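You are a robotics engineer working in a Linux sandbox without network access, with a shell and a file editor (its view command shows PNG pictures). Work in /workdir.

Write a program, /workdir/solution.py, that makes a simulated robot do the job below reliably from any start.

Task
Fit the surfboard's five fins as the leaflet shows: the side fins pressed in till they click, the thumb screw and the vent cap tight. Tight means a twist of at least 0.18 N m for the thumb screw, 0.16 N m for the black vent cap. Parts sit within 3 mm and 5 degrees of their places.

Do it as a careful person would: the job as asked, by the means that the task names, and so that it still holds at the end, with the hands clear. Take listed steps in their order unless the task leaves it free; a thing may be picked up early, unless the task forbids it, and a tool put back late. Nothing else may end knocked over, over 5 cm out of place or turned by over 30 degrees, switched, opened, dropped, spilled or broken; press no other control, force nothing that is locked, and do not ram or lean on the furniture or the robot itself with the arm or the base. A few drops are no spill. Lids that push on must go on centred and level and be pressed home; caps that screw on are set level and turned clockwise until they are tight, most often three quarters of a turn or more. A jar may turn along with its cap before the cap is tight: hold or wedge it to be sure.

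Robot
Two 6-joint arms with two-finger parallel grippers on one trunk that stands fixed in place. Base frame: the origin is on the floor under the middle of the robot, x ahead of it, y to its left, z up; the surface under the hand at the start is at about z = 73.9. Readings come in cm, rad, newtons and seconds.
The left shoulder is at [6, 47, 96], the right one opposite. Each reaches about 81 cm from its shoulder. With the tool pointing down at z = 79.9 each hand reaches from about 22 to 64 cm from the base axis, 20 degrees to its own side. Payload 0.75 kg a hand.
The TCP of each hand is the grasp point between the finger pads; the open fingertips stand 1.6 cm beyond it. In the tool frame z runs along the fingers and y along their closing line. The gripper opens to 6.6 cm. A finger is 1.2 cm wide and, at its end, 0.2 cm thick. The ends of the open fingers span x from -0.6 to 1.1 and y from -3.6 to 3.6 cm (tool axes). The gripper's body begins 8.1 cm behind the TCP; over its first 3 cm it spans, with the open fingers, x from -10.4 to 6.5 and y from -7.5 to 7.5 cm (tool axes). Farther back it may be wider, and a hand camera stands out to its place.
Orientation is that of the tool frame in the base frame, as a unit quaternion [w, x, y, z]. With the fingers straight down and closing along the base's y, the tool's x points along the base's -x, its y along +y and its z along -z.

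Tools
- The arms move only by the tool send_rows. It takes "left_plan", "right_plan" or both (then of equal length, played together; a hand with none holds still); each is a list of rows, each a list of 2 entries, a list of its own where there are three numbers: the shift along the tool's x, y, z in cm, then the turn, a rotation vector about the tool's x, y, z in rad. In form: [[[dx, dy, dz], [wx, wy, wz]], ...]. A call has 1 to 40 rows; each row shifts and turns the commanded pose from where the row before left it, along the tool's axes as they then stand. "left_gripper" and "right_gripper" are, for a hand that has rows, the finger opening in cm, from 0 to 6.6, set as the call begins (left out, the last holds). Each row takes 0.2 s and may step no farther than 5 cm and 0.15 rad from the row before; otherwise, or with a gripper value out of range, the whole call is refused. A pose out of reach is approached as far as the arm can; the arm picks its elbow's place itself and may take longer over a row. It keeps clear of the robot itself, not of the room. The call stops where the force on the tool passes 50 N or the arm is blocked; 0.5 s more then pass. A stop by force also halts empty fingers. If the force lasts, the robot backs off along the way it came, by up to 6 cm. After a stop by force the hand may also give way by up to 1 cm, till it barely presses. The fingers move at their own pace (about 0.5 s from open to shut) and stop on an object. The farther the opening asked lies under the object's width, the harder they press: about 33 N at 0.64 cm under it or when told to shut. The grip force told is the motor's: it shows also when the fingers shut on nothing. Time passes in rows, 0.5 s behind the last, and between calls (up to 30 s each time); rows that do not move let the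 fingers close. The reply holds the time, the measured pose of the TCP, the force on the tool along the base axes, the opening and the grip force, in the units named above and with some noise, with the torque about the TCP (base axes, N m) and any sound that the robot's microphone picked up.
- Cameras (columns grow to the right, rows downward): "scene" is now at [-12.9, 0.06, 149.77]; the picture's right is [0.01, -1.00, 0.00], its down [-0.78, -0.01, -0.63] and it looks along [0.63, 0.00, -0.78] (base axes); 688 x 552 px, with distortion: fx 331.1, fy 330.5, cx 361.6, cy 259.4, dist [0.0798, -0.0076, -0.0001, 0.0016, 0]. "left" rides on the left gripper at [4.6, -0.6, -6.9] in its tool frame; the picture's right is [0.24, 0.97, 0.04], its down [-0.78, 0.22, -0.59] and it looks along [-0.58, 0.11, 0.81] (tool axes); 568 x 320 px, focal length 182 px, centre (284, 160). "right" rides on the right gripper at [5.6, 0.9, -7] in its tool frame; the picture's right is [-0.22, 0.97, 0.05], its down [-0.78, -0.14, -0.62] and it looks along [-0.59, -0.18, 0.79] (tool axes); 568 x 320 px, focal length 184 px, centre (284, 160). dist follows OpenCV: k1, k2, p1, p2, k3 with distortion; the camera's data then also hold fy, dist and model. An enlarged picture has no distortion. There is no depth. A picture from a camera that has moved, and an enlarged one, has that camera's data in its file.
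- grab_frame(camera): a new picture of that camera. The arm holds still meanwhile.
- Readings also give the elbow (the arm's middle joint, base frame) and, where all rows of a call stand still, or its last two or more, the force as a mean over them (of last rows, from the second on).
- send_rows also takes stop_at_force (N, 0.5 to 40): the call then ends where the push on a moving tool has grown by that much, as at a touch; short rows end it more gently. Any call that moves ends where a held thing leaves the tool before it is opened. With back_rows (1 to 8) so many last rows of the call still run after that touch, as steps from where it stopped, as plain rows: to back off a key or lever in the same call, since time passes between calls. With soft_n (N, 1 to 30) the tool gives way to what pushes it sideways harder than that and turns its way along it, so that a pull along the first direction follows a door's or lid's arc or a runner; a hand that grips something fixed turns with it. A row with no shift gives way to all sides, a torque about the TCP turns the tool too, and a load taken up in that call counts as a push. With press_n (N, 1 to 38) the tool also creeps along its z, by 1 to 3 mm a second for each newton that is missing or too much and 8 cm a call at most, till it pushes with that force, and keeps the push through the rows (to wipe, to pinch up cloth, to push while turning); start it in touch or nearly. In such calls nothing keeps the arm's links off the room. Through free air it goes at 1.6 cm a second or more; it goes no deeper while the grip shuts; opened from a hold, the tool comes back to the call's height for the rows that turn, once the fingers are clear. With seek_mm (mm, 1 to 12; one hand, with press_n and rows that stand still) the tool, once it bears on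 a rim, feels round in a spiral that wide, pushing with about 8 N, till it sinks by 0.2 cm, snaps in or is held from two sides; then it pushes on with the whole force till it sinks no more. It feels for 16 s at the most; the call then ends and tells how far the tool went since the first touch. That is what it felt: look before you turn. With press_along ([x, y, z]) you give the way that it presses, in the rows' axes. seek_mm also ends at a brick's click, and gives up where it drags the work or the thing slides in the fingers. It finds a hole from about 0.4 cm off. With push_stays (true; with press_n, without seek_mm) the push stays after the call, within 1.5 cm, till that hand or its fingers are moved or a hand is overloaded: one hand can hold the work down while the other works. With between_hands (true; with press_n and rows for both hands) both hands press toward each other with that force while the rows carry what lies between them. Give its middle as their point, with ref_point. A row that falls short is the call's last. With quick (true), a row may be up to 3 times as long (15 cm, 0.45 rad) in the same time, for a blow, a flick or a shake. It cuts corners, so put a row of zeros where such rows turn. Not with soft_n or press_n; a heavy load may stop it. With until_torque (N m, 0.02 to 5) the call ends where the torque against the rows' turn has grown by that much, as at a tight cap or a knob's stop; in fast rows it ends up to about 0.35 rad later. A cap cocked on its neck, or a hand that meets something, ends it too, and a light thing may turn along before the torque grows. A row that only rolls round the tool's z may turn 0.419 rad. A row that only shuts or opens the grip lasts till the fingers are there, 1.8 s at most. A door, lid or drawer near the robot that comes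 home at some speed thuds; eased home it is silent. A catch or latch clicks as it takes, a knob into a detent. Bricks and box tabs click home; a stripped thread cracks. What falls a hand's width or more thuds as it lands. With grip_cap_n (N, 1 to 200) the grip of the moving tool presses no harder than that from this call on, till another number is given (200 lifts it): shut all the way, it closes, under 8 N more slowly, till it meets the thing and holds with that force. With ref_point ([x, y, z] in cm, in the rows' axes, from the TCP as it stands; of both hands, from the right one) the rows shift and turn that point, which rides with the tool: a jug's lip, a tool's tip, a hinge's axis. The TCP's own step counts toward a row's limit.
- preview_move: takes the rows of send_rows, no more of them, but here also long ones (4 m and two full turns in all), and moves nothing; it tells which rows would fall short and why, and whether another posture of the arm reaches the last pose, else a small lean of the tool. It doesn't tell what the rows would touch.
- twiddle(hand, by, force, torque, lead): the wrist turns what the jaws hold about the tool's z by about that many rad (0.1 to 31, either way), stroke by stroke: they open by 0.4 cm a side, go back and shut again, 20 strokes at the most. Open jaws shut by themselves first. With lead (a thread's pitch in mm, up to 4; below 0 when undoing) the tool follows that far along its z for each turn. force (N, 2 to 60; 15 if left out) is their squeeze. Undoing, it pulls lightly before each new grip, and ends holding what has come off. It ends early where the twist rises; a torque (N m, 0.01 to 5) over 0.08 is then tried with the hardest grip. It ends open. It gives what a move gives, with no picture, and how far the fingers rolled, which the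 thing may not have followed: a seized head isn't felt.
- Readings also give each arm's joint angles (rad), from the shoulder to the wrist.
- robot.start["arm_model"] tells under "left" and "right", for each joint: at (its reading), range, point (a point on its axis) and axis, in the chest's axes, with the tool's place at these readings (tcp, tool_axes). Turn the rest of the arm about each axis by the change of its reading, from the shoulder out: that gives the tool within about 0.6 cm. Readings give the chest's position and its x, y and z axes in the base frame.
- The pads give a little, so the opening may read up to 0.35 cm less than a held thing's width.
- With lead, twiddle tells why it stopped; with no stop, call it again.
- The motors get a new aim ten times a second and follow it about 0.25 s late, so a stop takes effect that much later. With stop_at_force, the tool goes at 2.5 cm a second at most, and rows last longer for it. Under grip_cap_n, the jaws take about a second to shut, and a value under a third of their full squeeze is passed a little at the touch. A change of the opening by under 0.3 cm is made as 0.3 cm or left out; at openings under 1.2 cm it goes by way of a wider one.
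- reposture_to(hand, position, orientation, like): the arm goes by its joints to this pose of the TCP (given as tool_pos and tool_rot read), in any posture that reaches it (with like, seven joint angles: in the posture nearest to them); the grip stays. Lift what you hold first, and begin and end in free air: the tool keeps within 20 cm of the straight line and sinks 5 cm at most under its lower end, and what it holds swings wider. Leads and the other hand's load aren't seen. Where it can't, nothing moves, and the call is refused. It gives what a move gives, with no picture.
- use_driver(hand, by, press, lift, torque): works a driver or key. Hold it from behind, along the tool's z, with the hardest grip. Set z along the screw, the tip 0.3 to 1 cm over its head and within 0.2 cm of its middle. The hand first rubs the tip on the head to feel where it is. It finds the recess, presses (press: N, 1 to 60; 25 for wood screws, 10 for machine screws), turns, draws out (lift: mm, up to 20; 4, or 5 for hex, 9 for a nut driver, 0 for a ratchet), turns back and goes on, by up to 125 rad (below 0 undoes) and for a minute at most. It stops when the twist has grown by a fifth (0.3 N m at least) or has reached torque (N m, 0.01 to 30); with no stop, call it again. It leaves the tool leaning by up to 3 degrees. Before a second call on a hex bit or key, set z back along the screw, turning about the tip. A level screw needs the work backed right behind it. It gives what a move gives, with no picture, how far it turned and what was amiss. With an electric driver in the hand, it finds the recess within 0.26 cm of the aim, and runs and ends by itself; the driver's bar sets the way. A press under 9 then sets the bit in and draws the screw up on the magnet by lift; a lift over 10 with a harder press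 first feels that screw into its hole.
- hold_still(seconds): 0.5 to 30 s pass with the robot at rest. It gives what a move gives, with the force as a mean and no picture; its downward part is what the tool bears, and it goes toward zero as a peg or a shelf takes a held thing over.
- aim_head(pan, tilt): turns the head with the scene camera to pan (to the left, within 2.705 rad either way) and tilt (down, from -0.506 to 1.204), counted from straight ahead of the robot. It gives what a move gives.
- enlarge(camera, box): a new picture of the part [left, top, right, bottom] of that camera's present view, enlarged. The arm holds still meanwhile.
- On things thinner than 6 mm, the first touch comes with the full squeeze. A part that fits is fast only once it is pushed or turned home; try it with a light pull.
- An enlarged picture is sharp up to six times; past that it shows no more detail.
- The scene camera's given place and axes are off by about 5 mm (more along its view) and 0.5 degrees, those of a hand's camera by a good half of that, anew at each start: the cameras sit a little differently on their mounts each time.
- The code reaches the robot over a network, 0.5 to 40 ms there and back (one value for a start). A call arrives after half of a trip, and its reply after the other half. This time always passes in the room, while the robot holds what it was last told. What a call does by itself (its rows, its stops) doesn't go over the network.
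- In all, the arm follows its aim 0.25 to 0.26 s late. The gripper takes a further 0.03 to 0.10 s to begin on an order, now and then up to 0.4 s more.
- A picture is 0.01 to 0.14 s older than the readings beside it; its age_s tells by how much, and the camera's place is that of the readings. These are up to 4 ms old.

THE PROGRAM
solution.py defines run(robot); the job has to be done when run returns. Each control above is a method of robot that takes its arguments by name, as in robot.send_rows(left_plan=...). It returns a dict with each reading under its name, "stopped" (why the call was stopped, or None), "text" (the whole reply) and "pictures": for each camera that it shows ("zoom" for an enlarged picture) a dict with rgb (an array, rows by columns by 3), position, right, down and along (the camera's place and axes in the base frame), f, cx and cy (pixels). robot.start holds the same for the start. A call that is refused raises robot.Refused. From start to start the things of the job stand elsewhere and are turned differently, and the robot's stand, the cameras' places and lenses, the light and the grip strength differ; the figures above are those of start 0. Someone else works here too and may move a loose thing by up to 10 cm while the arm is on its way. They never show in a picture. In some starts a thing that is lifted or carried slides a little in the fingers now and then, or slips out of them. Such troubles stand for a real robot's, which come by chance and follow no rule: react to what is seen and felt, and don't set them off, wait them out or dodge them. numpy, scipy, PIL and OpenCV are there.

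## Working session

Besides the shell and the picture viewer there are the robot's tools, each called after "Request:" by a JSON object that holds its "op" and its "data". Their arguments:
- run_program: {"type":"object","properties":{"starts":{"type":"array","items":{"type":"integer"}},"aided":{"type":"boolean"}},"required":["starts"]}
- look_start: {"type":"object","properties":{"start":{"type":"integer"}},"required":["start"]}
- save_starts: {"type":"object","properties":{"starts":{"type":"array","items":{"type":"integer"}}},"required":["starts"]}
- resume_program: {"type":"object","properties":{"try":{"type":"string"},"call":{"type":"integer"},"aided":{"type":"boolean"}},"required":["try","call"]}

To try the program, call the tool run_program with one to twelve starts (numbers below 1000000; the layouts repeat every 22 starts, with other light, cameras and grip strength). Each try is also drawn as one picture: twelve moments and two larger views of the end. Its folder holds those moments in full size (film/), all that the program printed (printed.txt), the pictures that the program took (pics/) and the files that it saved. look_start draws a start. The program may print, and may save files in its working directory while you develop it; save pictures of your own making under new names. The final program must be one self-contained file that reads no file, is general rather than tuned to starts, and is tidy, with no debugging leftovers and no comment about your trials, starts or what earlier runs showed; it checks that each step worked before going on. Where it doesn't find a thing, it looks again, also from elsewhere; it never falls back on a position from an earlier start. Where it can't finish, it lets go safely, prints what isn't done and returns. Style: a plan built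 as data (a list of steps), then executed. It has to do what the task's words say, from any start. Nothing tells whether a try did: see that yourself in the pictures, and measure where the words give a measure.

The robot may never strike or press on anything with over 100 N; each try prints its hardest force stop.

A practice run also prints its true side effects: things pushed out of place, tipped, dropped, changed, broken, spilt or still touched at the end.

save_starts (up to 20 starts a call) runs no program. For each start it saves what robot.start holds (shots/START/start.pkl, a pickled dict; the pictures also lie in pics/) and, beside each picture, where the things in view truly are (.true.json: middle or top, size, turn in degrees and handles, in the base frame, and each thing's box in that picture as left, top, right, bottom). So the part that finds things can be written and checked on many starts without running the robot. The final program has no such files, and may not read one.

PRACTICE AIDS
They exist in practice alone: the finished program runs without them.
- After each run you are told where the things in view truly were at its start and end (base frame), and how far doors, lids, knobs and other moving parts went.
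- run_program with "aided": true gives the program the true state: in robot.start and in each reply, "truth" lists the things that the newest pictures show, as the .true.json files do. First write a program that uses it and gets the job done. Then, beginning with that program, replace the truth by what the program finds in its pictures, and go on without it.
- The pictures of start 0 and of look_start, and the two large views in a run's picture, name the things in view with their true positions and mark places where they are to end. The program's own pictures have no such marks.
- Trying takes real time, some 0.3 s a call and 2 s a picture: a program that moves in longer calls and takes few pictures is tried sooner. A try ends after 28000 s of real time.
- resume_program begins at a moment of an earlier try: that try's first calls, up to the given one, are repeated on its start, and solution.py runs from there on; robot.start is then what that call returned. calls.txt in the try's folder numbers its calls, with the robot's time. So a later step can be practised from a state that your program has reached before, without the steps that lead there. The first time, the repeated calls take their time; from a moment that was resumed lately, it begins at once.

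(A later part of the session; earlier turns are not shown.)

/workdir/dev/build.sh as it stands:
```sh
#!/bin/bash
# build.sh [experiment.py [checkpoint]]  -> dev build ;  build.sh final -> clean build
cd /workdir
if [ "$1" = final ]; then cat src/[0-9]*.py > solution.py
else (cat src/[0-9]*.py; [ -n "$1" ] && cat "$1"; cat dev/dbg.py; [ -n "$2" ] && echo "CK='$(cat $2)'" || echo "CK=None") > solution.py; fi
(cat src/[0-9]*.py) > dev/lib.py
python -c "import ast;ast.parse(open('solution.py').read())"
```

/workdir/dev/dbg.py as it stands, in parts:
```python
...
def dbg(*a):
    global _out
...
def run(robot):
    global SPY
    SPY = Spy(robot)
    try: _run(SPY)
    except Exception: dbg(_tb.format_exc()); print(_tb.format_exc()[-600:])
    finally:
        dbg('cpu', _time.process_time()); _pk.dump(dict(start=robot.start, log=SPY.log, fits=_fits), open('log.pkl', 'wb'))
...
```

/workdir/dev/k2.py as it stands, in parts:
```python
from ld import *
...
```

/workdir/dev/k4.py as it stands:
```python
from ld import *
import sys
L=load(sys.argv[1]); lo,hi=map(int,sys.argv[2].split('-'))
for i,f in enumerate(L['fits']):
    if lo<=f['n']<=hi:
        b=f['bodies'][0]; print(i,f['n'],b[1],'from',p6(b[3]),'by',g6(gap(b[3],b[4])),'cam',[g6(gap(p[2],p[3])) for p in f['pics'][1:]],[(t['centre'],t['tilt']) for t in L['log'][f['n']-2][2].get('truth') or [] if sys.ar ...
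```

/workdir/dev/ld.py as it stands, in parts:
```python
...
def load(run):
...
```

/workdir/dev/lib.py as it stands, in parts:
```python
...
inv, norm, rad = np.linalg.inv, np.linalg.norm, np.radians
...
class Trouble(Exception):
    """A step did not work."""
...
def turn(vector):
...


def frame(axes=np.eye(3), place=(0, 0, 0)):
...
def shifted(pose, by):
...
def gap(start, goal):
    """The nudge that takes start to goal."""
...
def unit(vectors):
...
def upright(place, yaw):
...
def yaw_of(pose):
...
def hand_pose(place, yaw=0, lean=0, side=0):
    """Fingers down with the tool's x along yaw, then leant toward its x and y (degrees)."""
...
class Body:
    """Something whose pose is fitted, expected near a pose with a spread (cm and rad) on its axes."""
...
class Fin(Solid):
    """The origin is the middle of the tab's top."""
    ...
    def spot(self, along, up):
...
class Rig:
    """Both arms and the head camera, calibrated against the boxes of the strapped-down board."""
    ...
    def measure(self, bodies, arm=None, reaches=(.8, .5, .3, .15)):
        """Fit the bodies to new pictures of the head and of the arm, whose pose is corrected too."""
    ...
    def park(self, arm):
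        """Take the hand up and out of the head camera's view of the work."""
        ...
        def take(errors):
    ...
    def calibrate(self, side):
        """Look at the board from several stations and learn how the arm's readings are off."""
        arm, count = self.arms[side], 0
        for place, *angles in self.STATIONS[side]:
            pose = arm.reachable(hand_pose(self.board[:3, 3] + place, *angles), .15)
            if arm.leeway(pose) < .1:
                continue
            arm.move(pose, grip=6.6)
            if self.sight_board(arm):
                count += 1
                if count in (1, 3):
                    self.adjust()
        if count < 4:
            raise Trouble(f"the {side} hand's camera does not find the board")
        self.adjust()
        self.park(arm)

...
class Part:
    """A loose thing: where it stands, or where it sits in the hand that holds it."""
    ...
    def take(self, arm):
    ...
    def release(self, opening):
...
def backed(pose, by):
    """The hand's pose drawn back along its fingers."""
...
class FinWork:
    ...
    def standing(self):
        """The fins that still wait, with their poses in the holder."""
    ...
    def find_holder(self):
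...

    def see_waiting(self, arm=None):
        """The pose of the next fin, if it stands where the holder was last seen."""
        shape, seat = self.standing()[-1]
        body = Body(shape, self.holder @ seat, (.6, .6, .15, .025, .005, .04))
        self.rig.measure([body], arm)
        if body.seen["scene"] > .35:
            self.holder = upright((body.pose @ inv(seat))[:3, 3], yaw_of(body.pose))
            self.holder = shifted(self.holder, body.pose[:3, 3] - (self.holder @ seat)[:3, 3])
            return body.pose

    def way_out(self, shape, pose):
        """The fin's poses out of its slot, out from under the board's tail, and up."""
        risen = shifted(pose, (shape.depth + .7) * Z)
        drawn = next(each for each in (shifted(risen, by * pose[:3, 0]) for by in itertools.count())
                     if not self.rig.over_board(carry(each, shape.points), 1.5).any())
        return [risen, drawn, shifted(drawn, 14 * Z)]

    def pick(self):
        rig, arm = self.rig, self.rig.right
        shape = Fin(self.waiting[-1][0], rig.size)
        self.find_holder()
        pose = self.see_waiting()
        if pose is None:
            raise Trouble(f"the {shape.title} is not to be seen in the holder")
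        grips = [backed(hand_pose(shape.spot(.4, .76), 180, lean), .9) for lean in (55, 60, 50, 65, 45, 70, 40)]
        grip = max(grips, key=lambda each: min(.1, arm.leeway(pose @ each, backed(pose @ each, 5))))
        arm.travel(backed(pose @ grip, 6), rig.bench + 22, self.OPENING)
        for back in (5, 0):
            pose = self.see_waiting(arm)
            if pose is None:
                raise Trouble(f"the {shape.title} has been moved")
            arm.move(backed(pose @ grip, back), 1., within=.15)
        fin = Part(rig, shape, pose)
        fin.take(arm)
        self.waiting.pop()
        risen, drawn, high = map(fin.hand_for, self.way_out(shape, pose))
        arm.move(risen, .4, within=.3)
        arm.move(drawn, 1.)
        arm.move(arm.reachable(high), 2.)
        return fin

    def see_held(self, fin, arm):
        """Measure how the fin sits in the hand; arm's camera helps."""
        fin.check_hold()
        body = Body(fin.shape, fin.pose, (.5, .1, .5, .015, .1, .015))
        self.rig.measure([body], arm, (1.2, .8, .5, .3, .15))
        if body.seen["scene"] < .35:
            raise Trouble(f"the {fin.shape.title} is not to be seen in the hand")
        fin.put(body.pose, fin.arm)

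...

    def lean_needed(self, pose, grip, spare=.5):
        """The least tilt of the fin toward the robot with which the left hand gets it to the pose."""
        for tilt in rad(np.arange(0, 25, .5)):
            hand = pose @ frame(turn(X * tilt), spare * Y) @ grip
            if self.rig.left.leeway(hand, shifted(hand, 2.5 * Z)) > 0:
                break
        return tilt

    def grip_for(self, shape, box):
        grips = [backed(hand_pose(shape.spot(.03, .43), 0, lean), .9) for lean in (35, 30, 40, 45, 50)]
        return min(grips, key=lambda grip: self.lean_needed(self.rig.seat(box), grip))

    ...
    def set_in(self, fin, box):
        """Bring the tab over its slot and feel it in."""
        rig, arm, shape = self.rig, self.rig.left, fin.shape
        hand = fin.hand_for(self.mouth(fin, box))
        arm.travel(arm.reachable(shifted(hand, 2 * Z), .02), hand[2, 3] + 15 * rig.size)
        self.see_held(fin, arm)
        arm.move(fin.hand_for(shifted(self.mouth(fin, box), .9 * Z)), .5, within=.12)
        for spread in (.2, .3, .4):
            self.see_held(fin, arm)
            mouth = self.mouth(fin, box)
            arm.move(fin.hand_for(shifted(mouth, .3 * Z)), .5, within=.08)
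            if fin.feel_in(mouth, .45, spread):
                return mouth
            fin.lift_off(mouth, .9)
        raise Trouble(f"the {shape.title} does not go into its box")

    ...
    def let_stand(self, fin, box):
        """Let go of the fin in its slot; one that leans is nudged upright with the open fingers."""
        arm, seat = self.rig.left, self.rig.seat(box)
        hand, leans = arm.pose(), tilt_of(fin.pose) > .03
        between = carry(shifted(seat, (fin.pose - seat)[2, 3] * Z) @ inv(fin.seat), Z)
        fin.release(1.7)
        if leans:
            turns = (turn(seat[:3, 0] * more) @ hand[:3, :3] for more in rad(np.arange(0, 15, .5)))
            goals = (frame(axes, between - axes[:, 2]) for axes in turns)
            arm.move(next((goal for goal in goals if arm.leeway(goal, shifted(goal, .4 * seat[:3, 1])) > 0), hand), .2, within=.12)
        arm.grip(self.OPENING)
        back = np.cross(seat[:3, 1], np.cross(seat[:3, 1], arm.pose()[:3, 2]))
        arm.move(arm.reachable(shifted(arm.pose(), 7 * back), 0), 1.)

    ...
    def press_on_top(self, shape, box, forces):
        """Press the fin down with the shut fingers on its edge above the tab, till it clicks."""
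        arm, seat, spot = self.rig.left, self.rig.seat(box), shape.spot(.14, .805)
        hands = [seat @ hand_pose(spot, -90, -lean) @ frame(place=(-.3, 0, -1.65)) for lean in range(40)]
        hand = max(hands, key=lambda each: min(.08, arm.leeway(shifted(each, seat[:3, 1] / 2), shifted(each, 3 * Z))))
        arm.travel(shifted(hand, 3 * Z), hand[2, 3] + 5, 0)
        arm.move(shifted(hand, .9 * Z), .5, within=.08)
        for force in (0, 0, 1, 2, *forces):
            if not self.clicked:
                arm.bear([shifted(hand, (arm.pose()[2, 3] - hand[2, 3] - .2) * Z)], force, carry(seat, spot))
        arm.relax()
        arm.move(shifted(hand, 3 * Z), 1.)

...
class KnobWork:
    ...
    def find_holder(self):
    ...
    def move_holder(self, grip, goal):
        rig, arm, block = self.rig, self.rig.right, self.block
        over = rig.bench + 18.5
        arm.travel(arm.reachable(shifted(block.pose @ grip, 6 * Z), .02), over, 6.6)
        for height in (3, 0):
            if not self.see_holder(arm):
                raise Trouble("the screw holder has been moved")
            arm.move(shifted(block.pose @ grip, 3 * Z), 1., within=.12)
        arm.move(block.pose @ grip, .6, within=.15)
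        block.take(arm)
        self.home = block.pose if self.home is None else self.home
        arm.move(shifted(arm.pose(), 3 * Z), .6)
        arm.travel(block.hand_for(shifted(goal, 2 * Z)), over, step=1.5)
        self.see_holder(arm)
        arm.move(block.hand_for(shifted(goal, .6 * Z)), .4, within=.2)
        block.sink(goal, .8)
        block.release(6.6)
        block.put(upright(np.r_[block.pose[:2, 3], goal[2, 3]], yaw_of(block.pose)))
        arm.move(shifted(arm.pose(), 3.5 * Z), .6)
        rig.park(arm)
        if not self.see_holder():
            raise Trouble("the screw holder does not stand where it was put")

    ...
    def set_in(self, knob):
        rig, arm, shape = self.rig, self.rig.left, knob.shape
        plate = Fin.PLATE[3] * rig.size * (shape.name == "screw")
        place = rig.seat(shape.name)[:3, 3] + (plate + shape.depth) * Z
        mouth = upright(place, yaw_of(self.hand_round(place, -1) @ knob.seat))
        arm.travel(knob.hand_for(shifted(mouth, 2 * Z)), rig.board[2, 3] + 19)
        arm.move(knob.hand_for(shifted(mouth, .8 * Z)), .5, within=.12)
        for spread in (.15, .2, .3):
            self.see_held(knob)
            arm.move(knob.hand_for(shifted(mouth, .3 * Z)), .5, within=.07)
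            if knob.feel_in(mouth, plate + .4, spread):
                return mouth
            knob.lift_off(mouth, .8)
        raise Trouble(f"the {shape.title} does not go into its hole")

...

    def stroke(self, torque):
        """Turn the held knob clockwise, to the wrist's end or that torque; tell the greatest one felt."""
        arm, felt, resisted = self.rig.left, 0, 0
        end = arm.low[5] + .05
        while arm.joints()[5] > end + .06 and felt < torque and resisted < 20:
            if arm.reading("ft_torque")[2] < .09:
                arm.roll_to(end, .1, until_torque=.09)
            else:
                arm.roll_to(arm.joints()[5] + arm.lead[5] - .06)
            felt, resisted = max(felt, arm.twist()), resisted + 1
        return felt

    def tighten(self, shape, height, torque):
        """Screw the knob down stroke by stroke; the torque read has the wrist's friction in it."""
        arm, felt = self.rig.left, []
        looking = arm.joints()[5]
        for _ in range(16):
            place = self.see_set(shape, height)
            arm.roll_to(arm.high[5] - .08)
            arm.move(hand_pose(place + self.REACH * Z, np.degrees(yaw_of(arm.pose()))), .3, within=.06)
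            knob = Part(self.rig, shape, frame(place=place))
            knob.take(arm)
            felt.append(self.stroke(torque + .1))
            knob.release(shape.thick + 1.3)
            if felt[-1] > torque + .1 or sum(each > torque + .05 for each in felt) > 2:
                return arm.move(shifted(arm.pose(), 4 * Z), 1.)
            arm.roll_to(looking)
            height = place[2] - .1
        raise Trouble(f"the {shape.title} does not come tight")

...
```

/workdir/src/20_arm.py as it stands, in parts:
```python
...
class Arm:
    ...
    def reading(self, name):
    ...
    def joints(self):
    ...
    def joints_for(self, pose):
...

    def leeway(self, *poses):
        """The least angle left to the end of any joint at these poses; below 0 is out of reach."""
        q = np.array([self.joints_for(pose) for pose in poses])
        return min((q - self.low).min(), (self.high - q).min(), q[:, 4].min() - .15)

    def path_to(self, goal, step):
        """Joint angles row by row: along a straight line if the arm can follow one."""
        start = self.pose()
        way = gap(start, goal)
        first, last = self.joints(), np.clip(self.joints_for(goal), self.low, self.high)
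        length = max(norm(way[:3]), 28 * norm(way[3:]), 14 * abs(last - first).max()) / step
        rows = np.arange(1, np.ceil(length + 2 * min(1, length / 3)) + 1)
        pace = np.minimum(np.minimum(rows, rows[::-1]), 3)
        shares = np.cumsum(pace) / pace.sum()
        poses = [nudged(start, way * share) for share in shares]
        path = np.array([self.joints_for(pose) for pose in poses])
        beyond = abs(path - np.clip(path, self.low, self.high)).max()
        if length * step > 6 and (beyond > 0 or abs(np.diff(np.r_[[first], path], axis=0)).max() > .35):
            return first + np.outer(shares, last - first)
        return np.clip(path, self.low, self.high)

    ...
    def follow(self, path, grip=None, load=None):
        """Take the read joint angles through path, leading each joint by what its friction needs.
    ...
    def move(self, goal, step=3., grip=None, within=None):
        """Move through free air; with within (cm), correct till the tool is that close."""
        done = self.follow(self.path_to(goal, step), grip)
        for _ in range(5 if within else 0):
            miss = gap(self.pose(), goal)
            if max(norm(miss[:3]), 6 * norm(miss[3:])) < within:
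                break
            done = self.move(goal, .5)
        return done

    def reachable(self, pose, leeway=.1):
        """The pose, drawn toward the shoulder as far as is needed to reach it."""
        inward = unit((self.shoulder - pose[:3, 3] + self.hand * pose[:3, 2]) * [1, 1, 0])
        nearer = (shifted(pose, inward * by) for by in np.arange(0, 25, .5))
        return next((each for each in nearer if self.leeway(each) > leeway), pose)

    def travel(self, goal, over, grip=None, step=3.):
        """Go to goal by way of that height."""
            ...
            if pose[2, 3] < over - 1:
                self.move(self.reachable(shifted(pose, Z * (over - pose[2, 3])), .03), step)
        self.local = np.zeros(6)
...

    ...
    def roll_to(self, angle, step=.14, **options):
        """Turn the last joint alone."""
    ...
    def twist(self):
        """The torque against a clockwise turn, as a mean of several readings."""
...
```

```bash
cd /workdir; for s in 1 3; do sed -n '/STEP.*thumb/,$p' runs/017_start$s/out.txt | cut -c1-170 | head -24; grep -m3 stroke runs/017_start$s/out.txt; done; echo; sed -n '/STEP.*thumb/,/Trace/p' runs/017_start2/out.txt | cut -c1-130 | awk 'NR<12 || NR>60' | head -30; echo; sed -n '1,/Trace/p' runs/017_start4/out.txt | cut -c1-200
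```

```text
STEP #158 screw the thumb screw tight
take #182 screw left [-0.03 0. 1.29][-112.3 0.1 179.9] 2.16
held #191 [-0.01 0. 1.28][-112.3 0.4 -180. ] local [-0.04 -0.05 0.03][-0.1 -0. 0. ] yaw 50.40
#195 f 0 [-0.02 -0.09 0.05][ 0.1 -0.1 -0.1] F [1 0 2]
#196 f 0 [ 0.02 -0.1 -0.18][ 0.1 -0.1 -0.1] F [1 0 1]
#197 f 0 [-0.03 -0.07 -0.41][ 0.1 -0.1 -0. ] F [ 1 -2 1]
#198 f 0 [-0.02 0.01 -0.7 ][-0. -0.1 0.2] F [ 1 -1 1]
#199 f 0 [-0.01 0.01 -0.98][0.1 0.1 0.2] F [-5 2 0]
sink screw True 0.98
#200 f 0 [ 0.02 0.03 -0.99][ 0.1 -0. 0.2] F [ 0 0 11]
sink screw False 0.99
take #212 screw left [ 0.01 -0.02 1.31][ -39.3 -0.1 -179.9] 2.14
twist -2.88 0.05
stroke 0.05
take #231 screw left [ 0.18 -0.04 1.32][-39.2 0.5 179.7] 2.16
twist -2.87 0.05
stroke 0.05
take #250 screw left [-0.01 -0. 1.28][-39.8 -0. 180. ] 2.14
twist -2.87 -0.00
stroke 0
take #269 screw left [ 0.03 -0.03 1.33][ -39.6 -0.1 -180. ] 2.14
twist -2.88 0.01
stroke 0.01
take #288 screw left [-0. -0.02 1.19][ -39.2 0. -180. ] 2.16
stroke 0.05
stroke 0.05
stroke 0
STEP #162 screw the thumb screw tight
take #184 screw left [-0.03 -0.01 1.27][ -56. 0.1 -179.9] 2.34
held #194 [-0.03 0. 1.25][ -56. 0.2 -179.7] local [ 0.04 -0.02 0.04][-0.1 0.1 -0. ] yaw -0.19
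#205 f 0 [-0. 0.01 0.34][-0. -0.1 0.2] F [-1 0 1]
#206 f 0 [-0.01 0.01 0.25][-0. -0. 0.2] F [-1 0 0]
#207 f 0 [-0.02 0.04 0.06][-0. -0.1 0.2] F [ 1 -1 1]
#208 f 0 [ 0.01 -0.05 -0.06][-0.2 -0.1 0.2] F [-4 1 0]
#209 f 0 [-0.05 -0.07 -0.21][-0.1 0.1 0.1] F [-4 3 1]
#210 f 0 [ 0. -0. -0.46][-0. -0.3 0. ] F [0 0 0]
#211 f 0 [-0.06 0.01 -0.6 ][ 0.1 -0. 0. ] F [-4 2 0]
#212 f 0 [ 0.04 0.03 -0.8 ][-0.1 -0. 0.1] F [-5 2 0]
sink screw True 0.80
#213 f 0 [ 0.03 -0.01 -1. ][-0.1 0.1 0.1] F [ 1 -1 1]
#214 f 0 [ 0.06 -0.01 -1. ][-0.1 -0. 0.1] F [ 1 0 10]
sink screw False 1.00
take #223 screw left [-0.01 -0.03 1.25][ -41.6 0.1 -179.9] 2.34
twist -2.87 0.01
stroke 0.01
take #242 screw left [ 0.01 -0.04 1.33][ -42.2 0. -179.8] 2.30
twist -2.88 0.00
stroke 0.00
take #256 screw left [-0.02 -0.01 1.28][ -41.8 -0.1 -179.7] 2.30
twist -2.88 0.00
stroke 0.00
stroke 0.01
stroke 0.00
stroke 0.00

STEP #171 screw the thumb screw tight
take #198 screw left [ 0.18 -0.16 1.27][ -50.9 0.3 -179.9] 2.17
held #205 [0.17 0.01 1.32][ -50.9 0.3 -179.9] local [-0.01 -0. 0.01][ 0. -0.1 -0. ] yaw -0.08
#213 f 0 [-0.13 0.03 -0.15][ 0.1 0.5 -0. ] F [ 1 -1 1]
#214 f 0 [-0.1 -0. -0.45][ 0.2 0.1 -0.2] F [2 0 1]
#215 f 0 [-0.08 0.01 -0.72][-0. -0.1 -0.3] F [ 2 -1 1]
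#216 f 0 [-0.07 0. -0.73][-0. -0.1 -0.2] F [-6 3 7]
sink screw False 0.73
#217 f 0 [-0.13 0.01 -0.58][-0. 0. -0.] F [ 3 -2 -2]
#222 f 0 [-0.02 0.01] [-0.02 -0.02 -0.74][-0. 0. 0.] F [-3 1 8]
#223 f 0 [-0.02 0.01] [-0.02 -0.02 -0.76][-0. 0. -0.1] F [-4 1 14]

STEP #0 find the board
STEP #5 calibrate the left arm
STEP #26 calibrate the right arm
size 101.77 board [50.49 15.29 82.35][-92.1 0. 0. ] bench 72.99 head [-0.97 0.74 0.28 -2.63 -1.12 -0.08]
left off [ 0.17 0.68 -0.73 -0.58 1.46 0.3 ] flex [ 0. -0.02 -0.02 -0.33 -0.16 -0. ] eye [-0.18 0. 0.07][-0.2 -0.2 0. ]
right off [ 0.35 -0.5 0.48 -0.83 -0.28 -2.92] flex [0. 0. 0.02 0.3 0.07 0. ] eye [ 0.42 0.12 -0.31][-0.1 0.1 -0. ]
res s0.2 l0.7 l1.8 l1.5 l0.7 l1.0 l1.6 l1.6 l0.9 l1.2 r2.7 r1.4 r1.1 r0.9 r1.1 r1.5 r1.3
STEP #48 fit the red centre fin
Traceback (most recent call last): File "solution.py", line 1460, in run try: _run(SPY) ~~~~^^^^^ File "solution.py", line 1408, in run dbg('STEP #%d'%SPY.n,title); action(*args) ~~~~~~^^^^^^^ File "s
```

```bash
cd /workdir; for s in 1 3; do grep "^twist\|^stroke" runs/017_start$s/out.txt | awk '{printf "%s ", ($1=="twist")? $2":"$3 : "|"}' | cut -c1-1100; echo; grep "#.*send_rows" runs/017_start$s/out.txt | head -3 | cut -c1-200; done; grep "^sink screw" runs/017_start2/out.txt | awk '{printf "%s ",$4}'; grep -B6 Traceback runs/017_start2/out.txt | cut -c1-120; cd dev; python k4.py 017_start2 200-270 thumb | cut -c1-200; python show.py 017_start4 49-70; ls -l --time-style=full-iso ../runs/017*/solution.py ../runs/017*/film.png ../solution.py | cut -c30-
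```

```text
-2.88:0.05 | -2.87:0.05 | -2.87:-0.00 | -2.88:0.01 | -2.88:0.01 | 0.45:-0.04 0.43:-0.05 0.41:-0.07 0.38:-0.05 0.37:-0.05 0.35:-0.05 0.34:-0.06 0.32:-0.05 0.30:-0.08 0.29:-0.04 0.28:-0.06 0.26:-0.08 0.26:-0.05 0.24:-0.07 0.23:-0.04 0.22:-0.06 0.21:-0.07 0.20:-0.06 0.19:-0.06 0.18:-0.05 | 2.85:-0.06 2.84:-0.06 2.83:-0.05 2.83:-0.06 2.82:-0.07 2.81:-0.05 2.81:-0.04 2.80:-0.07 2.79:-0.06 2.78:-0.07 2.77:-0.04 2.76:-0.06 2.75:-0.07 2.74:-0.06 2.73:-0.05 2.72:-0.06 2.71:-0.07 2.71:-0.08 2.70:-0.07 2.69:-0.07 | 2.85:-0.04 2.84:-0.03 2.83:-0.04 2.82:-0.04 2.81:-0.06 2.80:-0.07 2.79:-0.06 2.78:-0.07 2.78:-0.06 2.77:-0.06 2.76:-0.03 2.75:-0.06 2.74:-0.05 2.72:-0.06 2.72:-0.05 2.71:-0.04 2.70:-0.06 2.69:-0.04 2.68:-0.06 2.66:-0.08 | 2.85:-0.05 2.84:-0.04 2.83:-0.06 2.82:-0.04 2.82:-0.06 2.81:-0.06 2.80:-0.06 2.79:-0.04 2.79:-0.05 2.78:-0.06 2.77:-0.04 2.77:-0.05 2.76:-0.04 2.75:-0.05 2.75:-0.06 2.74:-0.05 2.73:-0.04 2.72:-0.04 2.71:-0.04 2.70:-0.05 | 2.85:-0.05 2.83:-0.03 2.82:-0.04 2.81:-0.06 2.80:-0.04 2.78:-0.04 2.76:-0.02 2.76:-0.05 2.74:-0.05 2.73:-0.05 2.72:-0.06 2.71:-0.04 2.70:-0.06 2.6

#304 send_rows ['stopped in row 26 (left hand): the torque grew by the amount asked; the commanded pose is now the measured one']
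#309 send_rows ['stopped in row 3 (left hand): the torque grew by the amount asked; the commanded pose is now the measured one']
#314 send_rows ['stopped in row 3 (left hand): the torque grew by the amount asked; the commanded pose is now the measured one']
-2.87:0.01 | -2.88:0.00 | -2.88:0.00 | -2.88:0.02 | -2.88:0.02 | -2.43:-0.05 -2.43:-0.05 -2.45:-0.06 -2.46:-0.03 -2.47:-0.05 -2.47:-0.07 -2.48:-0.06 -2.49:-0.05 -2.51:-0.09 -2.51:-0.07 -2.52:-0.07 -2.53:-0.07 -2.53:-0.06 -2.54:-0.05 -2.54:-0.09 -2.55:-0.07 -2.56:-0.08 -2.57:-0.05 -2.57:-0.09 -2.58:-0.07 | 2.83:-0.08 2.82:-0.08 2.82:-0.08 2.81:-0.09 2.81:-0.08 2.81:-0.09 2.80:-0.07 2.79:-0.08 2.78:-0.07 2.78:-0.10 2.77:-0.08 2.76:-0.10 2.75:-0.08 2.74:-0.08 2.73:-0.10 2.73:-0.08 2.72:-0.09 2.72:-0.08 2.70:-0.10 2.70:-0.09 | 2.85:-0.08 2.83:-0.09 2.83:-0.07 2.82:-0.07 2.81:-0.10 2.81:-0.08 2.79:-0.10 2.79:-0.10 2.78:-0.07 2.77:-0.07 2.76:-0.07 2.75:-0.09 2.74:-0.10 2.74:-0.10 2.73:-0.08 2.72:-0.10 2.71:-0.11 2.70:-0.08 2.70:-0.09 2.69:-0.11 | 2.83:-0.08 2.82:-0.11 2.82:-0.09 2.80:-0.10 2.80:-0.07 2.79:-0.09 2.78:-0.11 2.77:-0.07 2.76:-0.09 2.75:-0.10 2.75:-0.08 2.74:-0.07 2.73:-0.08 2.72:-0.08 2.71:-0.11 2.70:-0.09 2.70:-0.05 2.68:-0.08 2.67:-0.09 2.67:-0.07 | 2.84:-0.11 2.83:-0.05 2.82:-0.09 2.81:-0.11 2.80:-0.10 2.79:-0.10 2.79:-0.12 2.78:-0.07 2.77:-0.10 2.76:-0.12 2.75:-0.05 2.74:-

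#311 send_rows ['stopped in row 15 (left hand): the torque grew by the amount asked; the commanded pose is now the measured one']
#316 send_rows ['stopped in row 2 (left hand): the torque grew by the amount asked; the commanded pose is now the measured one']
#321 send_rows ['stopped in row 2 (left hand): the torque grew by the amount asked; the commanded pose is now the measured one']
False 0.73 0.76 0.75 0.67 0.66 0.68 0.25 sink screw False 0.68
#251 f 0 [ 0.09 -0.06] [ 0.04 -0.03 -0.56][ 0.2 0.1 -0.1] F [-1 0 -3]
#258 f 0 [-0.03 0.12] [ 0.17 0.14 -0.25][-0.2 -0.6 -0.1] F [-1 1 6]
sink screw False 0.25
#259 f 0 [-0.03 0.12] [ 0.13 0.15 -0.04][-0. -0.1 -0.1] F [ 1 0 -3]
#261 send_rows ['stopped in row 1 (left hand): the held thing left the tool; the commanded pose is now the measured one'
Traceback (most recent call last): File "solution.py", line 1460, in run try: _run(SPY) ~~~~^^^^^ File "solution.py", li
51 205 screw from [49.81 27.8  86.42][50.8 -0.1 -0.4] by [-0.02 -0.17 -0.04][ 0. -0.  0.] cam ['[-0.01 -0.01  0.01][ 0.  -0.1 -0. ]'] [([49.3, 28.2, 85.4], 1)]
35 #50 ['s'] [('red!', {'s': 0.59}), ('Boxes', {'s': 0.08})]
36 #54 ['s', 'r'] [('red!', {'s': 0.6, 'r': 0.71}), ('Boxes', {'s': 0.08, 'r': 0.0})]
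37 #62 ['s', 'r'] [('red!', {'s': 0.61, 'r': 0.65}), ('Boxes', {'s': 0.08, 'r': 0.0})]
976 1970-01-01 00:00:00.000000000 +0000 ../runs/017_start1/film.png
137 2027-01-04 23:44:08.443075244 +0000 ../runs/017_start1/solution.py
322 1970-01-01 00:00:00.000000000 +0000 ../runs/017_start2/film.png
137 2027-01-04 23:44:11.133661158 +0000 ../runs/017_start2/solution.py
742 1970-01-01 00:00:00.000000000 +0000 ../runs/017_start3/film.png
137 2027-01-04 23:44:10.891985946 +0000 ../runs/017_start3/solution.py
368 1970-01-01 00:00:00.000000000 +0000 ../runs/017_start4/film.png
137 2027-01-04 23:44:10.514799736 +0000 ../runs/017_start4/solution.py
137 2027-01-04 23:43:49.151378452 +0000 ../solution.py
```

```bash
cd /workdir/dev; python k2.py 017_start4 right 50-70 | cut -c1-170; python - <<'E'
from ld import *
L=load('017_start4'); print(L['log'][-1][1], L['log'][-1][2]['text'])
L=load('017_start2')
for n in range(257,267): print(n,[L['log'][n-1][2].get('left_'+k) for k in ('tool_pos','width','finger_force')],L['log'][n-1][2].get('clock'))
E
python show.py 017_start4 2 .8 36 37
```

```text
[-2.954 -1.740  0.275 -2.934 -1.733 -2.934] [ 2.954  1.147  2.867  2.934  2.099  2.934] 0.1957959867122438
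51 16 q [ 0.367  1.064  0.353  0.716  1.701  1.763] pos [55.940 -13.870 94.800] cmd [28.148 -0.874 -28.642] [-6 -2  0] None
52 7 q [ 0.365  1.152  0.257  0.720  1.698  1.773] pos [56.750 -13.570 92.450] cmd [ 0.969  0.062 -2.349] [-3  0  1] None
55 10 q [ 0.375  1.134  0.265  0.714  1.681  1.768] pos [56.740 -13.050 93.220] cmd [-0.247  0.714  0.708] [-3  0  1] None
56 17 q [ 0.376  1.160  0.281  0.721  1.675  1.759] pos [56.520 -12.950 91.350] cmd [-0.258  0.048 -1.832] [-3 -2  0] None
57 17 q [ 0.375  1.164  0.209  0.717  1.703  1.784] pos [56.730 -13.000 93.130] cmd [ 0.338 -0.365  2.132] [-1  1  0] None
58 17 q [ 0.373  1.134  0.344  0.714  1.649  1.743] pos [56.540 -13.200 90.960] cmd [-0.091 -0.073 -0.999] [8 4 0] None
59 17 q [ 0.375  1.148  0.246  0.720  1.693  1.770] pos [56.600 -12.990 93.000] cmd [-0.188  0.443  0.512] [-2 -1  1] None
60 17 q [ 0.372  1.153  0.216  0.717  1.701  1.776] pos [56.850 -13.140 93.620] cmd [ 0.307 -0.380  0.384] [-1  0  2] None
63 13 q [ 0.423  1.124  0.318  0.703  1.587  1.748] pos [56.350 -10.170 92.290] cmd [-0.523  3.315  0.350] [6 2 0] None
64 19 q [ 0.424  1.125  0.282  0.705  1.596  1.758] pos [56.420 -9.980 93.330] cmd [-0.029  0.174 -0.468] [-4 -2  2] None
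65 20 q [ 0.422  1.128  0.304  0.715  1.592  1.749] pos [56.340 -10.040 92.640] cmd [ 0.113 -0.231 -0.396] [-4 -1  0] None
66 19 q [ 0.424  1.127  0.318  0.710  1.587  1.751] pos [56.240 -10.020 92.210] cmd [-0.153  0.123 -0.670] [-4 -1  0] None
67 19 q [ 0.422  1.145  0.302  0.706  1.593  1.759] pos [56.300 -10.180 91.500] cmd [ 0.203 -0.287 -0.016] [ 5  1 -2] None
68 18 q [ 0.423  1.145  0.265  0.708  1.608  1.768] pos [56.360 -10.060 92.670] cmd [-0.208  0.400  0.590] [1 0 0] None
69 4 q [ 0.424  1.146  0.279  0.710  1.602  1.766] pos [56.290 -10.030 92.210] cmd [ 0.000  0.000  0.000] [3 2 0] None
{'right_plan': [[[0, 0, 0], [0, 0, 0]], [[0, 0, 0], [0, 0, 0]], [[0, 0, 0], [0, 0, 0]], [[0, 0, 0], [0, 0, 0]]], 'right_gripper': 0.0} clock: 132.8
left_tool_pos: [30.1, 52.91, 107.84]
left_tool_rot: [0.017, 0.0, 1.0, -0.008]
left_contact_force: [3.4, 1.2, 1.8]
left_mean force: [2.65, 0.61, 1.51]
left_ft_torque: [-0.04, 0.07, -0.01]
left_width: 6.61
left_finger_force: 0.1
left_joint angles: [-0.258, -0.382, 0.0, 1.895, 0.023, 1.602, -0.258]
left_elbow: [0.5, 45.51, 126.1]
right_tool_pos: [56.29, -10.03, 92.21]
right_tool_rot: [-0.283, 0.558, 0.752, 0.206]
right_contact_force: [2.6, 1.9, -0.5]
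right_mean force: [2.75, 0.96, 0.01]
right_ft_torque: [-0.09, 0.06, 0.06]
right_width: 0.0
right_finger_force: 25.0
right_joint angles: [0.424, 1.147, 0.0, 0.279, 0.71, 1.6, 1.766]
right_elbow: [33.2, -34.7, 102.9]
right joints allow a turn about the tool's z of: [1.222, -4.712]
chest position: [-0.02, 0.01, 95.98]
chest axes: [[1.0, 0.0, 0.0], [0.0, 1.0, 0.0], [0.0, 0.0, 1.0]]
head pan, tilt: [0.098, 0.85]
257 [[49.26, 28.75, 86.71], 2.16, 32.7] 328.3
258 [[49.26, 28.75, 86.71], 2.16, 32.7] 329.4
259 [[49.25, 28.74, 86.93], 2.16, 33.0] 330.6
260 [[49.15, 28.61, 86.97], 2.06, 21.0] 331.6
261 [[49.09, 28.44, 87.06], 0.0, 25.8] 332.5
262 [[49.02, 28.41, 86.98], 0.0, 25.9] 333.2
263 [[49.03, 28.41, 86.98], 0.0, 25.8] 334.0
264 [[49.02, 28.41, 86.97], 0.0, 25.6] 334.7
265 [[49.03, 28.41, 86.98], 0.0, 25.8] 335.5
266 [[49.04, 28.42, 86.96], 0.0, 25.8] 336.6
```

View /workdir/pics/a.png

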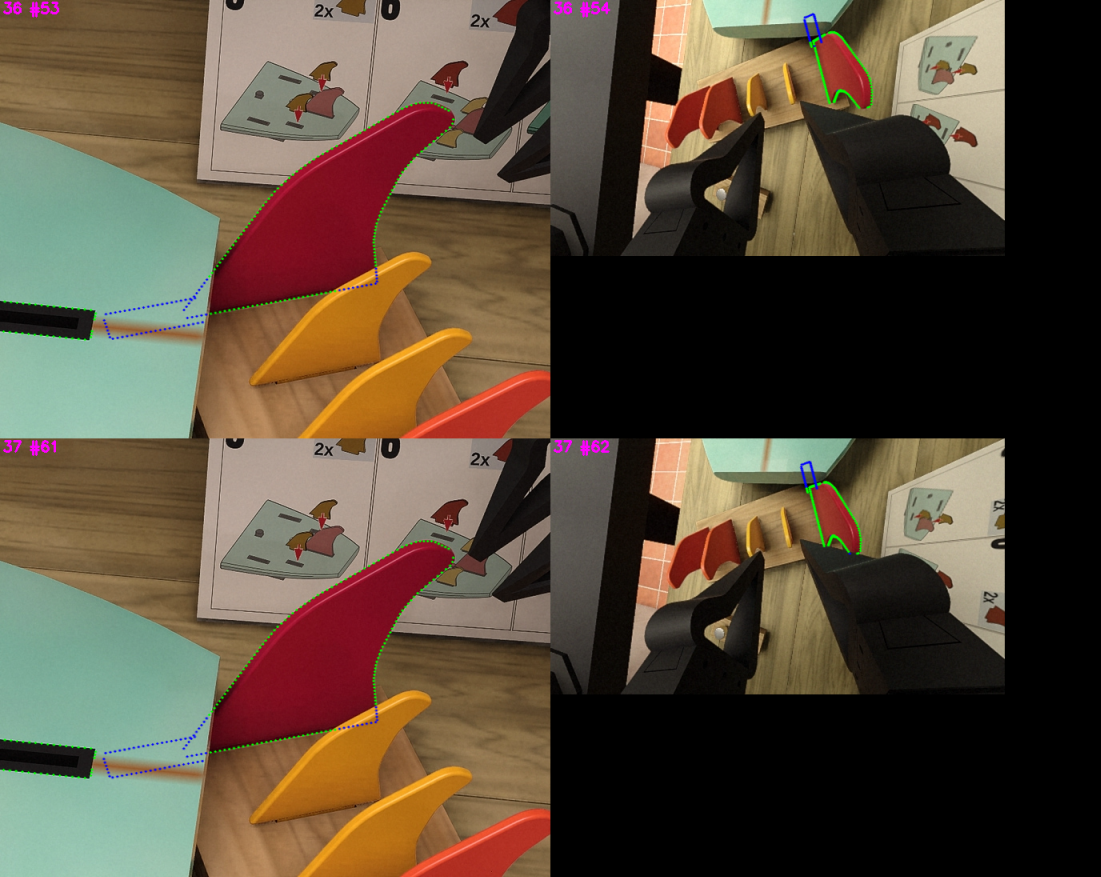

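```bash
cd /workdir/dev; cat base.py | head -20; cat > r1.py <<'E'
from ld import *
from base import *
LY=pickle.load(open('layouts.pkl','rb'))
print(type(LY), LY[0].keys() if hasattr(LY[0],'keys') else [type(x) for x in LY[0]])
E
python r1.py; python - <<'E'
import pickle
LY=pickle.load(open('/workdir/dev/layouts.pkl','rb')); print(str(LY[4])[:2500])
E
```

```text
import numpy as np, cv2, pickle, json, glob
from scipy.spatial.transform import Rotation as Rot
from scipy.optimize import least_squares
np.set_printoptions(precision=2,suppress=True,linewidth=200)
def axes(c): return np.array([c['right'],c['down'],c['along']])
def proj(c,P):
    q=(np.asarray(P,float)-c['position'])@axes(c).T
    return q[...,:2]/q[...,2:]*c['f']+[c['cx'],c['cy']]
def rays(c,uv):
    uv=np.asarray(uv,float); n=(uv-[c['cx'],c['cy']])/c['f']
    return np.concatenate([n,np.ones(n.shape[:-1]+(1,))],-1)@axes(c)
def hit(c,uv,p0,n=(0,0,1)):
    d=rays(c,uv); n=np.array(n,float); t=((np.array(p0)-c['position'])@n)/(d@n)
    return c['position']+d*t[...,None]
def survey(s):
    L=pickle.load(open(f'/workdir/survey/{s}/log.pkl','rb'))
    T={}
    for t in L[0]['truth']: T.setdefault(t['name'],[]).append(t)
    pics=[list(r['pictures'].values())[0] for r in L[3:]]
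    return T,pics,L
<class 'dict'> [<class 'numpy.ndarray'>, <class 'float'>, <class 'float'>, <class 'dict'>]
(array([[-4.17989378e-02,  9.99126042e-01,  0.00000000e+00,
         5.03341712e+01],
       [-9.99126042e-01, -4.17989378e-02,  0.00000000e+00,
         1.43316434e+01],
       [ 0.00000000e+00,  0.00000000e+00,  1.00000000e+00,
         8.23516667e+01],
       [ 0.00000000e+00,  0.00000000e+00,  0.00000000e+00,
         1.00000000e+00]]), 1.0166666666666666, 73.1, {'red centre fin': [{'name': 'red centre fin', 'centre': [59.9, -1.1, 81.7], 'size': [20.7, 1.8, 15.2], 'yaw': -70.0, 'tilt': 0, 'foot_top_z': [74.1, 89.3]}], 'orange fin': [{'name': 'orange fin', 'centre': [37.1, -11.6, 80.7], 'size': [13.7, 0.7, 12.7], 'yaw': -70.0, 'tilt': 0, 'foot_top_z': [74.3, 87.0]}, {'name': 'orange fin', 'centre': [42.9, -9.5, 80.7], 'size': [13.7, 0.7, 12.7], 'yaw': -70.0, 'tilt': 0, 'foot_top_z': [74.3, 87.0]}], 'yellow fin': [{'name': 'yellow fin', 'centre': [48.5, -7.2, 79.3], 'size': [10.4, 0.7, 10.0], 'yaw': -70.0, 'tilt': 0, 'foot_top_z': [74.3, 84.3]}, {'name': 'yellow fin', 'centre': [54.3, -5.1, 79.3], 'size': [10.4, 0.7, 10.0], 'yaw': -70.0, 'tilt': 0, 'foot_top_z': [74.3, 84.3]}], 'thumb screw': [{'name': 'thumb screw', 'centre': [42.1, -28.6, 75.7], 'size': [2.5, 2.5, 3.3], 'yaw': -75.0, 'tilt': 0, 'foot_top_z': [74.1, 77.4]}], 'black vent cap': [{'name': 'black vent cap', 'centre': [48.1, -29.6, 75.7], 'size': [2.9, 2.9, 2.6], 'yaw': 87.0, 'tilt': 0, 'foot_top_z': [74.4, 77.1]}], 'fin holder': [{'name': 'fin holder', 'centre': [48.2, -6.2, 74.4], 'size': [15.3, 30.5, 2.6], 'yaw': -70.0, 'tilt': 0, 'foot_top_z': [73.1, 75.7]}], 'screw holder': [{'name': 'screw holder', 'centre': [45.1, -29.1, 74.3], 'size': [5.1, 12.2, 2.4], 'yaw': -100.0, 'tilt': 0, 'foot_top_z':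 [73.1, 75.5]}]})
```

```bash
cd /workdir/dev; cat > r1.py <<'E'
from ld import *
LY=pickle.load(open('layouts.pkl','rb'))
L=load('017_start4')
class R: start=L['start']
r=Rig(R)
def slack(a,H):
    w=H[:3,3]-H[:3,2]*a.hand-a.shoulder; out=unit(w*[1,1,0])
    ok=[d for d in np.arange(-20,15,.5) if a.leeway(shifted(H,out*d))>0]
    return max(ok) if ok else -99
def holder(s):
    B,size,bench,T=LY[s]; t=T['fin holder'][0]; return upright(np.r_[t['centre'][:2],bench+2.6*size],rad(t['yaw']))
if __name__=='__main__':
  print(r.right.hand,r.right.upper,r.right.fore)
  for s in range(22):
    B,size,bench,T=LY[s]; Hd=holder(s); out=[]
    for name,y in (('red',12),('yellow',6)):
        sh=Fin(name,size); P=Hd@frame(place=size*y*Y)
        d=(P[:3,3]-r.right.shoulder)@P[:3,1]
        b=max((slack(r.right,P@backed(hand_pose(sh.spot(.4,.76),180,lean),.9)),lean) for lean in range(30,91,10))
        bl=max((slack(r.left,P@backed(hand_pose(sh.spot(.15,.66),0,lean),.9)),lean) for lean in range(30,81,10))
        out.append('%s d %.1f R %s L %s'%(name,d,tuple(map(float,b)),tuple(map(float,bl))))
    print(s,Hd[:2,3],round(np.degrees(yaw_of(Hd))),*out,'board',B[:2,3].round(1),round(np.degrees(yaw_of(B))),T['screw holder'][0]['centre'][:2])
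E
python r1.py
```

```text
19.97218565906095 30.58126550684258 30.009081958633793
0 [42.6  3.4] -90 red d 47.9 R (3.5, 70.0) L (3.5, 60.0) yellow d 42.2 R (6.5, 60.0) L (7.5, 60.0) board [49.6 23. ] -88 [32.2, -13.6]
1 [43.1 -5.9] -89 red d 49.1 R (6.5, 60.0) L (-2.0, 70.0) yellow d 43.5 R (10.0, 60.0) L (1.5, 60.0) board [48.6 21.6] -87 [50.8, -21.6]
2 [48.7 -8.1] -86 red d 56.7 R (0.5, 60.0) L (-6.5, 70.0) yellow d 51.0 R (5.0, 60.0) L (-3.0, 60.0) board [50.2 18.8] -89 [40.1, -25.4]
3 [46.7 -8.4] -94 red d 50.0 R (5.5, 70.0) L (-8.5, 60.0) yellow d 44.0 R (9.5, 60.0) L (-4.0, 60.0) board [53.  15.8] -93 [35.6, -23.7]
4 [48.2 -6.2] -70 red d 65.8 R (-6.5, 50.0) L (0.0, 70.0) yellow d 59.7 R (-1.0, 50.0) L (2.5, 60.0) board [50.3 14.3] -92 [45.1, -29.1]
5 [50.1 -4.9] -106 red d 42.4 R (7.0, 70.0) L (-13.0, 60.0) yellow d 36.6 R (9.5, 60.0) L (-8.0, 50.0) board [50.1 19.5] -85 [38.8, -24.2]
6 [48.4 -6.6] -88 red d 56.5 R (0.5, 70.0) L (-7.0, 70.0) yellow d 50.1 R (5.5, 60.0) L (-2.5, 70.0) board [52.6 16.1] -89 [57.6, -27.1]
7 [48.1 -8.1] -106 red d 41.8 R (10.0, 70.0) L (-13.5, 60.0) yellow d 35.8 R (13.0, 60.0) L (-8.5, 60.0) board [50.6 14.9] -90 [50.2, -24.3]
8 [45.5 -8.2] -103 red d 42.1 R (11.0, 60.0) L (-11.0, 70.0) yellow d 36.0 R (14.0, 60.0) L (-6.0, 60.0) board [50.2 17.6] -95 [42.5, -26.8]
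9 [43.4  0.8] -111 red d 29.7 R (13.5, 70.0) L (-6.0, 60.0) yellow d 23.7 R (14.0, 70.0) L (-1.0, 50.0) board [49.  19.8] -84 [54.2, -24.8]
10 [48. -6.] -86 red d 57.2 R (0.0, 60.0) L (-5.5, 70.0) yellow d 51.0 R (4.5, 60.0) L (-1.5, 60.0) board [53.1 18.1] -89 [47.8, -28.5]
11 [45.5 -3.9] -84 red d 55.5 R (1.0, 60.0) L (-1.5, 70.0) yellow d 49.6 R (5.5, 50.0) L (2.5, 60.0) board [52.7 17.4] -91 [53.1, -23.8]
12 [40.6 -3.4] -85 red d 49.7 R (6.0, 60.0) L (2.5, 70.0) yellow d 44.0 R (9.5, 60.0) L (6.0, 60.0) board [46.7 26.5] -86 [48.5, -16.6]
13 [50.4 -8.8] -90 red d 55.6 R (1.0, 60.0) L (-10.0, 70.0) yellow d 50.0 R (5.0, 50.0) L (-6.0, 60.0) board [51.2 14. ] -85 [48.9, -23.5]
14 [46.4 -4.2] -74 red d 62.3 R (-3.5, 60.0) L (2.0, 70.0) yellow d 56.5 R (1.5, 50.0) L (5.0, 60.0) board [50.5 15.9] -90 [45.3, -25.0]
15 [50.3 -8. ] -102 red d 46.9 R (6.0, 70.0) L (-13.5, 60.0) yellow d 41.1 R (9.5, 60.0) L (-9.0, 60.0) board [55.  16.7] -93 [45.7, -24.9]
16 [44.  -3.8] -89 red d 50.3 R (5.0, 70.0) L (-1.5, 70.0) yellow d 44.5 R (9.0, 60.0) L (3.0, 60.0) board [50.8 16.1] -90 [35.3, -28.2]
17 [42.7 -3.9] -84 red d 52.7 R (4.0, 60.0) L (1.5, 70.0) yellow d 46.9 R (8.0, 60.0) L (5.0, 70.0) board [52.4 17.3] -91 [47.9, -22.4]
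18 [44.6 -2.3] -84 red d 55.9 R (0.5, 70.0) L (-0.5, 70.0) yellow d 49.5 R (5.0, 60.0) L (4.0, 60.0) board [48.2 22.6] -83 [37.5, -19.4]
19 [48.1 -7. ] -90 red d 53.9 R (2.5, 70.0) L (-7.0, 70.0) yellow d 48.0 R (6.5, 60.0) L (-3.0, 70.0) board [51.9 20.6] -87 [42.4, -21.6]
20 [ 52.5 -10.4] -122 red d 31.1 R (13.5, 70.0) L (-99.0, 80.0) yellow d 25.6 R (14.5, 60.0) L (-17.5, 40.0) board [52.  13.9] -94 [41.1, -29.7]
21 [40.9  3.4] -93 red d 43.7 R (6.5, 60.0) L (3.5, 70.0) yellow d 38.0 R (9.0, 60.0) L (8.0, 60.0) board [51.8 20.2] -94 [52.1, -15.8]
```

```bash
cd /workdir && cat > dev/ed.py <<'E'
def sub(f,old,new,count=1):
    p='/workdir/'+f if '/' in f else __import__('glob').glob('/workdir/src/'+f+'*')[0]; s=open(p).read()
    assert old in s,(f,old[:60]); open(p,'w').write(s.replace(old,new) if count==0 else s.replace(old,new,count))
def between(f,a,b,new):
    p='/workdir/'+f if '/' in f else __import__('glob').glob('/workdir/src/'+f+'*')[0]; s=open(p).read()
    i=s.index(a); j=s.index(b,i+1) if b else len(s); open(p,'w').write(s[:i]+new+s[j:])
E
cd dev && python - <<'E'
from ed import *
between('20','    def leeway','    def path_to','''    def outward(self, pose):
        return unit((pose[:3, 3] - self.hand * pose[:3, 2] - self.shoulder) * [1, 1, 0])

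    def leeway(self, *poses, spare=.5):
        """The least angle left to any joint's end at the poses, moved spare cm outward; below 0 is out of reach."""
        q = np.array([self.joints_for(shifted(pose, spare * self.outward(pose))) for pose in poses])
        return min((q - self.low).min(), (self.high - q).min(), q[:, 4].min() - .15)

    def reachable(self, pose, leeway=.05, spare=.5, most=25.):
        """The pose, drawn toward the shoulder as far as is needed to reach it."""
        nearer = (shifted(pose, -by * self.outward(pose)) for by in most * np.linspace(0, 1, 30) ** 2)
        return next((each for each in nearer if self.leeway(each, spare=spare) > leeway), pose)

''')
between('20','    def reachable(self, pose, leeway=.1)','    def travel','')
sub('20','''        done = self.follow(self.path_to(goal, step), grip)
        for _ in range(5 if within else 0):
            miss = gap(self.pose(), goal)
            if max(''','''        goal = self.reachable(goal, 0, 0, 1.5)
        done = self.follow(self.path_to(goal, step), grip)
        for _ in range(5 if within else 0):
            miss = gap(self.pose(), goal)
            if not done or max(''')
sub('20',"Z * (over - pose[2, 3])), .03), step)","Z * (over - pose[2, 3])), 0), step)")
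between('50','    def lean_needed','    def grip_for','''    def lean_needed(self, pose, grip):
        """The least tilt of the fin toward the robot with which the left hand gets it to the pose."""
        for tilt in rad(np.arange(0, 25, .5)):
            hand = pose @ frame(turn(X * tilt)) @ grip
            if self.rig.left.leeway(hand, shifted(hand, 2.5 * Z)) > 0:
                break
        return tilt

''')
sub('50',"arm.leeway(goal, shifted(goal, .4 * seat[:3, 1])) > 0","arm.leeway(goal) > 0")
sub('50',"min(.08, arm.leeway(shifted(each, seat[:3, 1] / 2), shifted(each, 3 * Z)))","min(.08, arm.leeway(each, shifted(each, 3 * Z)))")
sub('50',"arm.travel(arm.reachable(shifted(hand, 2 * Z), .02),","arm.travel(shifted(hand, 2 * Z),")
between('50','    def pick','    def see_held','''    def pick_grip(self, shape, pose, spare):
        """The right hand's leeway and pose at the tip of a fin that stands there."""
        hands = [pose @ backed(hand_pose(shape.spot(.4, .76), 180, lean), .9) for lean in (55, 60, 50, 65, 45, 70, 40)]
        return max(((min(.05, self.rig.right.leeway(hand, backed(hand, 5), spare=spare)), hand) for hand in hands),
                   key=lambda choice: choice[0])

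    def grasp(self, index):
        """Take hold of one of the waiting fins."""
        rig, arm = self.rig, self.rig.right
        shape, pose = Fin(self.waiting[index][0], rig.size), self.see_waiting(index)
        leeway, hand = self.pick_grip(shape, pose, .5)
        if leeway < 0:
            raise Trouble(f"the {shape.title} is out of reach")
        grip = inv(pose) @ hand
        arm.travel(backed(hand, 6), rig.bench + 22, self.OPENING)
        for back in (5, 0):
            pose = self.see_waiting(index, arm)
            arm.move(backed(pose @ grip, back), 1., within=.15)
        fin = Part(rig, shape, pose)
        fin.take(arm)
        return fin

    def slide_holder(self, fin, by):
        """Slide the holder along its row by a fin that stands in it."""
        way = by * self.holder[:3, 1]
        fin.arm.move(shifted(fin.arm.pose(), way), .4)
        self.holder, self.slid = shifted(self.holder, way), self.slid + by

    def draw_near(self):
        """Bring the next fin within the right hand's reach."""
        arm, (shape, seat) = self.rig.right, self.standing()[-1]
        if self.pick_grip(shape, self.holder @ seat, .9)[0] < 0:
            by = next((by for by in range(12) if self.pick_grip(shape, self.holder @ shifted(seat, -by * Y), 2.5)[0] > 0), 12)
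            handle = self.grasp(0)
            self.slide_holder(handle, -by)
            handle.release(self.OPENING)
            arm.move(backed(arm.pose(), 6), 1.)
            self.rig.park(arm)
            self.find_holder()

    def pick(self):
        arm = self.rig.right
        self.find_holder()
        self.draw_near()
        fin = self.grasp(-1)
        self.waiting.pop()
        if self.slid and not self.waiting:
            self.slide_holder(fin, -self.slid)
        risen, drawn, high = map(fin.hand_for, self.way_out(fin.shape, fin.pose))
        arm.move(risen, .4, within=.3)
        arm.move(drawn, 1.)
        arm.move(arm.reachable(high), 2.)
        return fin

''')
between('50','    def see_waiting','    def way_out','''    def see_waiting(self, index, arm=None):
        """The pose of a waiting fin, which must stand near where the holder was last seen."""
        shape, seat = self.standing()[index]
        body = Body(shape, self.holder @ seat, (.6, .6, .15, .025, .005, .04))
        self.rig.measure([body], arm)
        if body.seen["scene"] < .35:
            raise Trouble(f"the {shape.title} does not stand where it was seen")
        self.holder = upright(body.pose[:3, 3], yaw_of(body.pose)) @ inv(seat)
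        return body.pose

''')
between('60','    def stroke','    def tighten','''    def stroke(self, torque):
        """Turn the held knob clockwise, to the wrist's end or that torque; tell the greatest one felt."""
        arm, felt = self.rig.left, 0
        end = arm.low[5] + .05
        if not arm.roll_to(end, .1, until_torque=.09):
            for angle in np.arange(arm.joints()[5], end, -.06)[1:25]:
                arm.roll_to(angle)
                if arm.reading("ft_torque")[2] > torque - .06:
                    felt = max(felt, arm.twist())
                if felt > torque:
                    break
        return felt

''')
sub('60',"plate + .4, spread","plate + .2, spread")
sub('60',"arm.reachable(shifted(block.pose @ grip, 6 * Z), .02)","arm.reachable(shifted(block.pose @ grip, 6 * Z), 0)")
sub('40',"*angles), .15)\n            if arm.leeway(pose) < .1:","*angles), .1)\n            if arm.leeway(pose) < .05:")
sub('dev/dbg.py',"print(_tb.format_exc()[-600:])","print(_tb.format_exc().strip().split(chr(10))[-1])")
E
cd ..; dev/build.sh dev/e5.py
```

```text
(no output)
```

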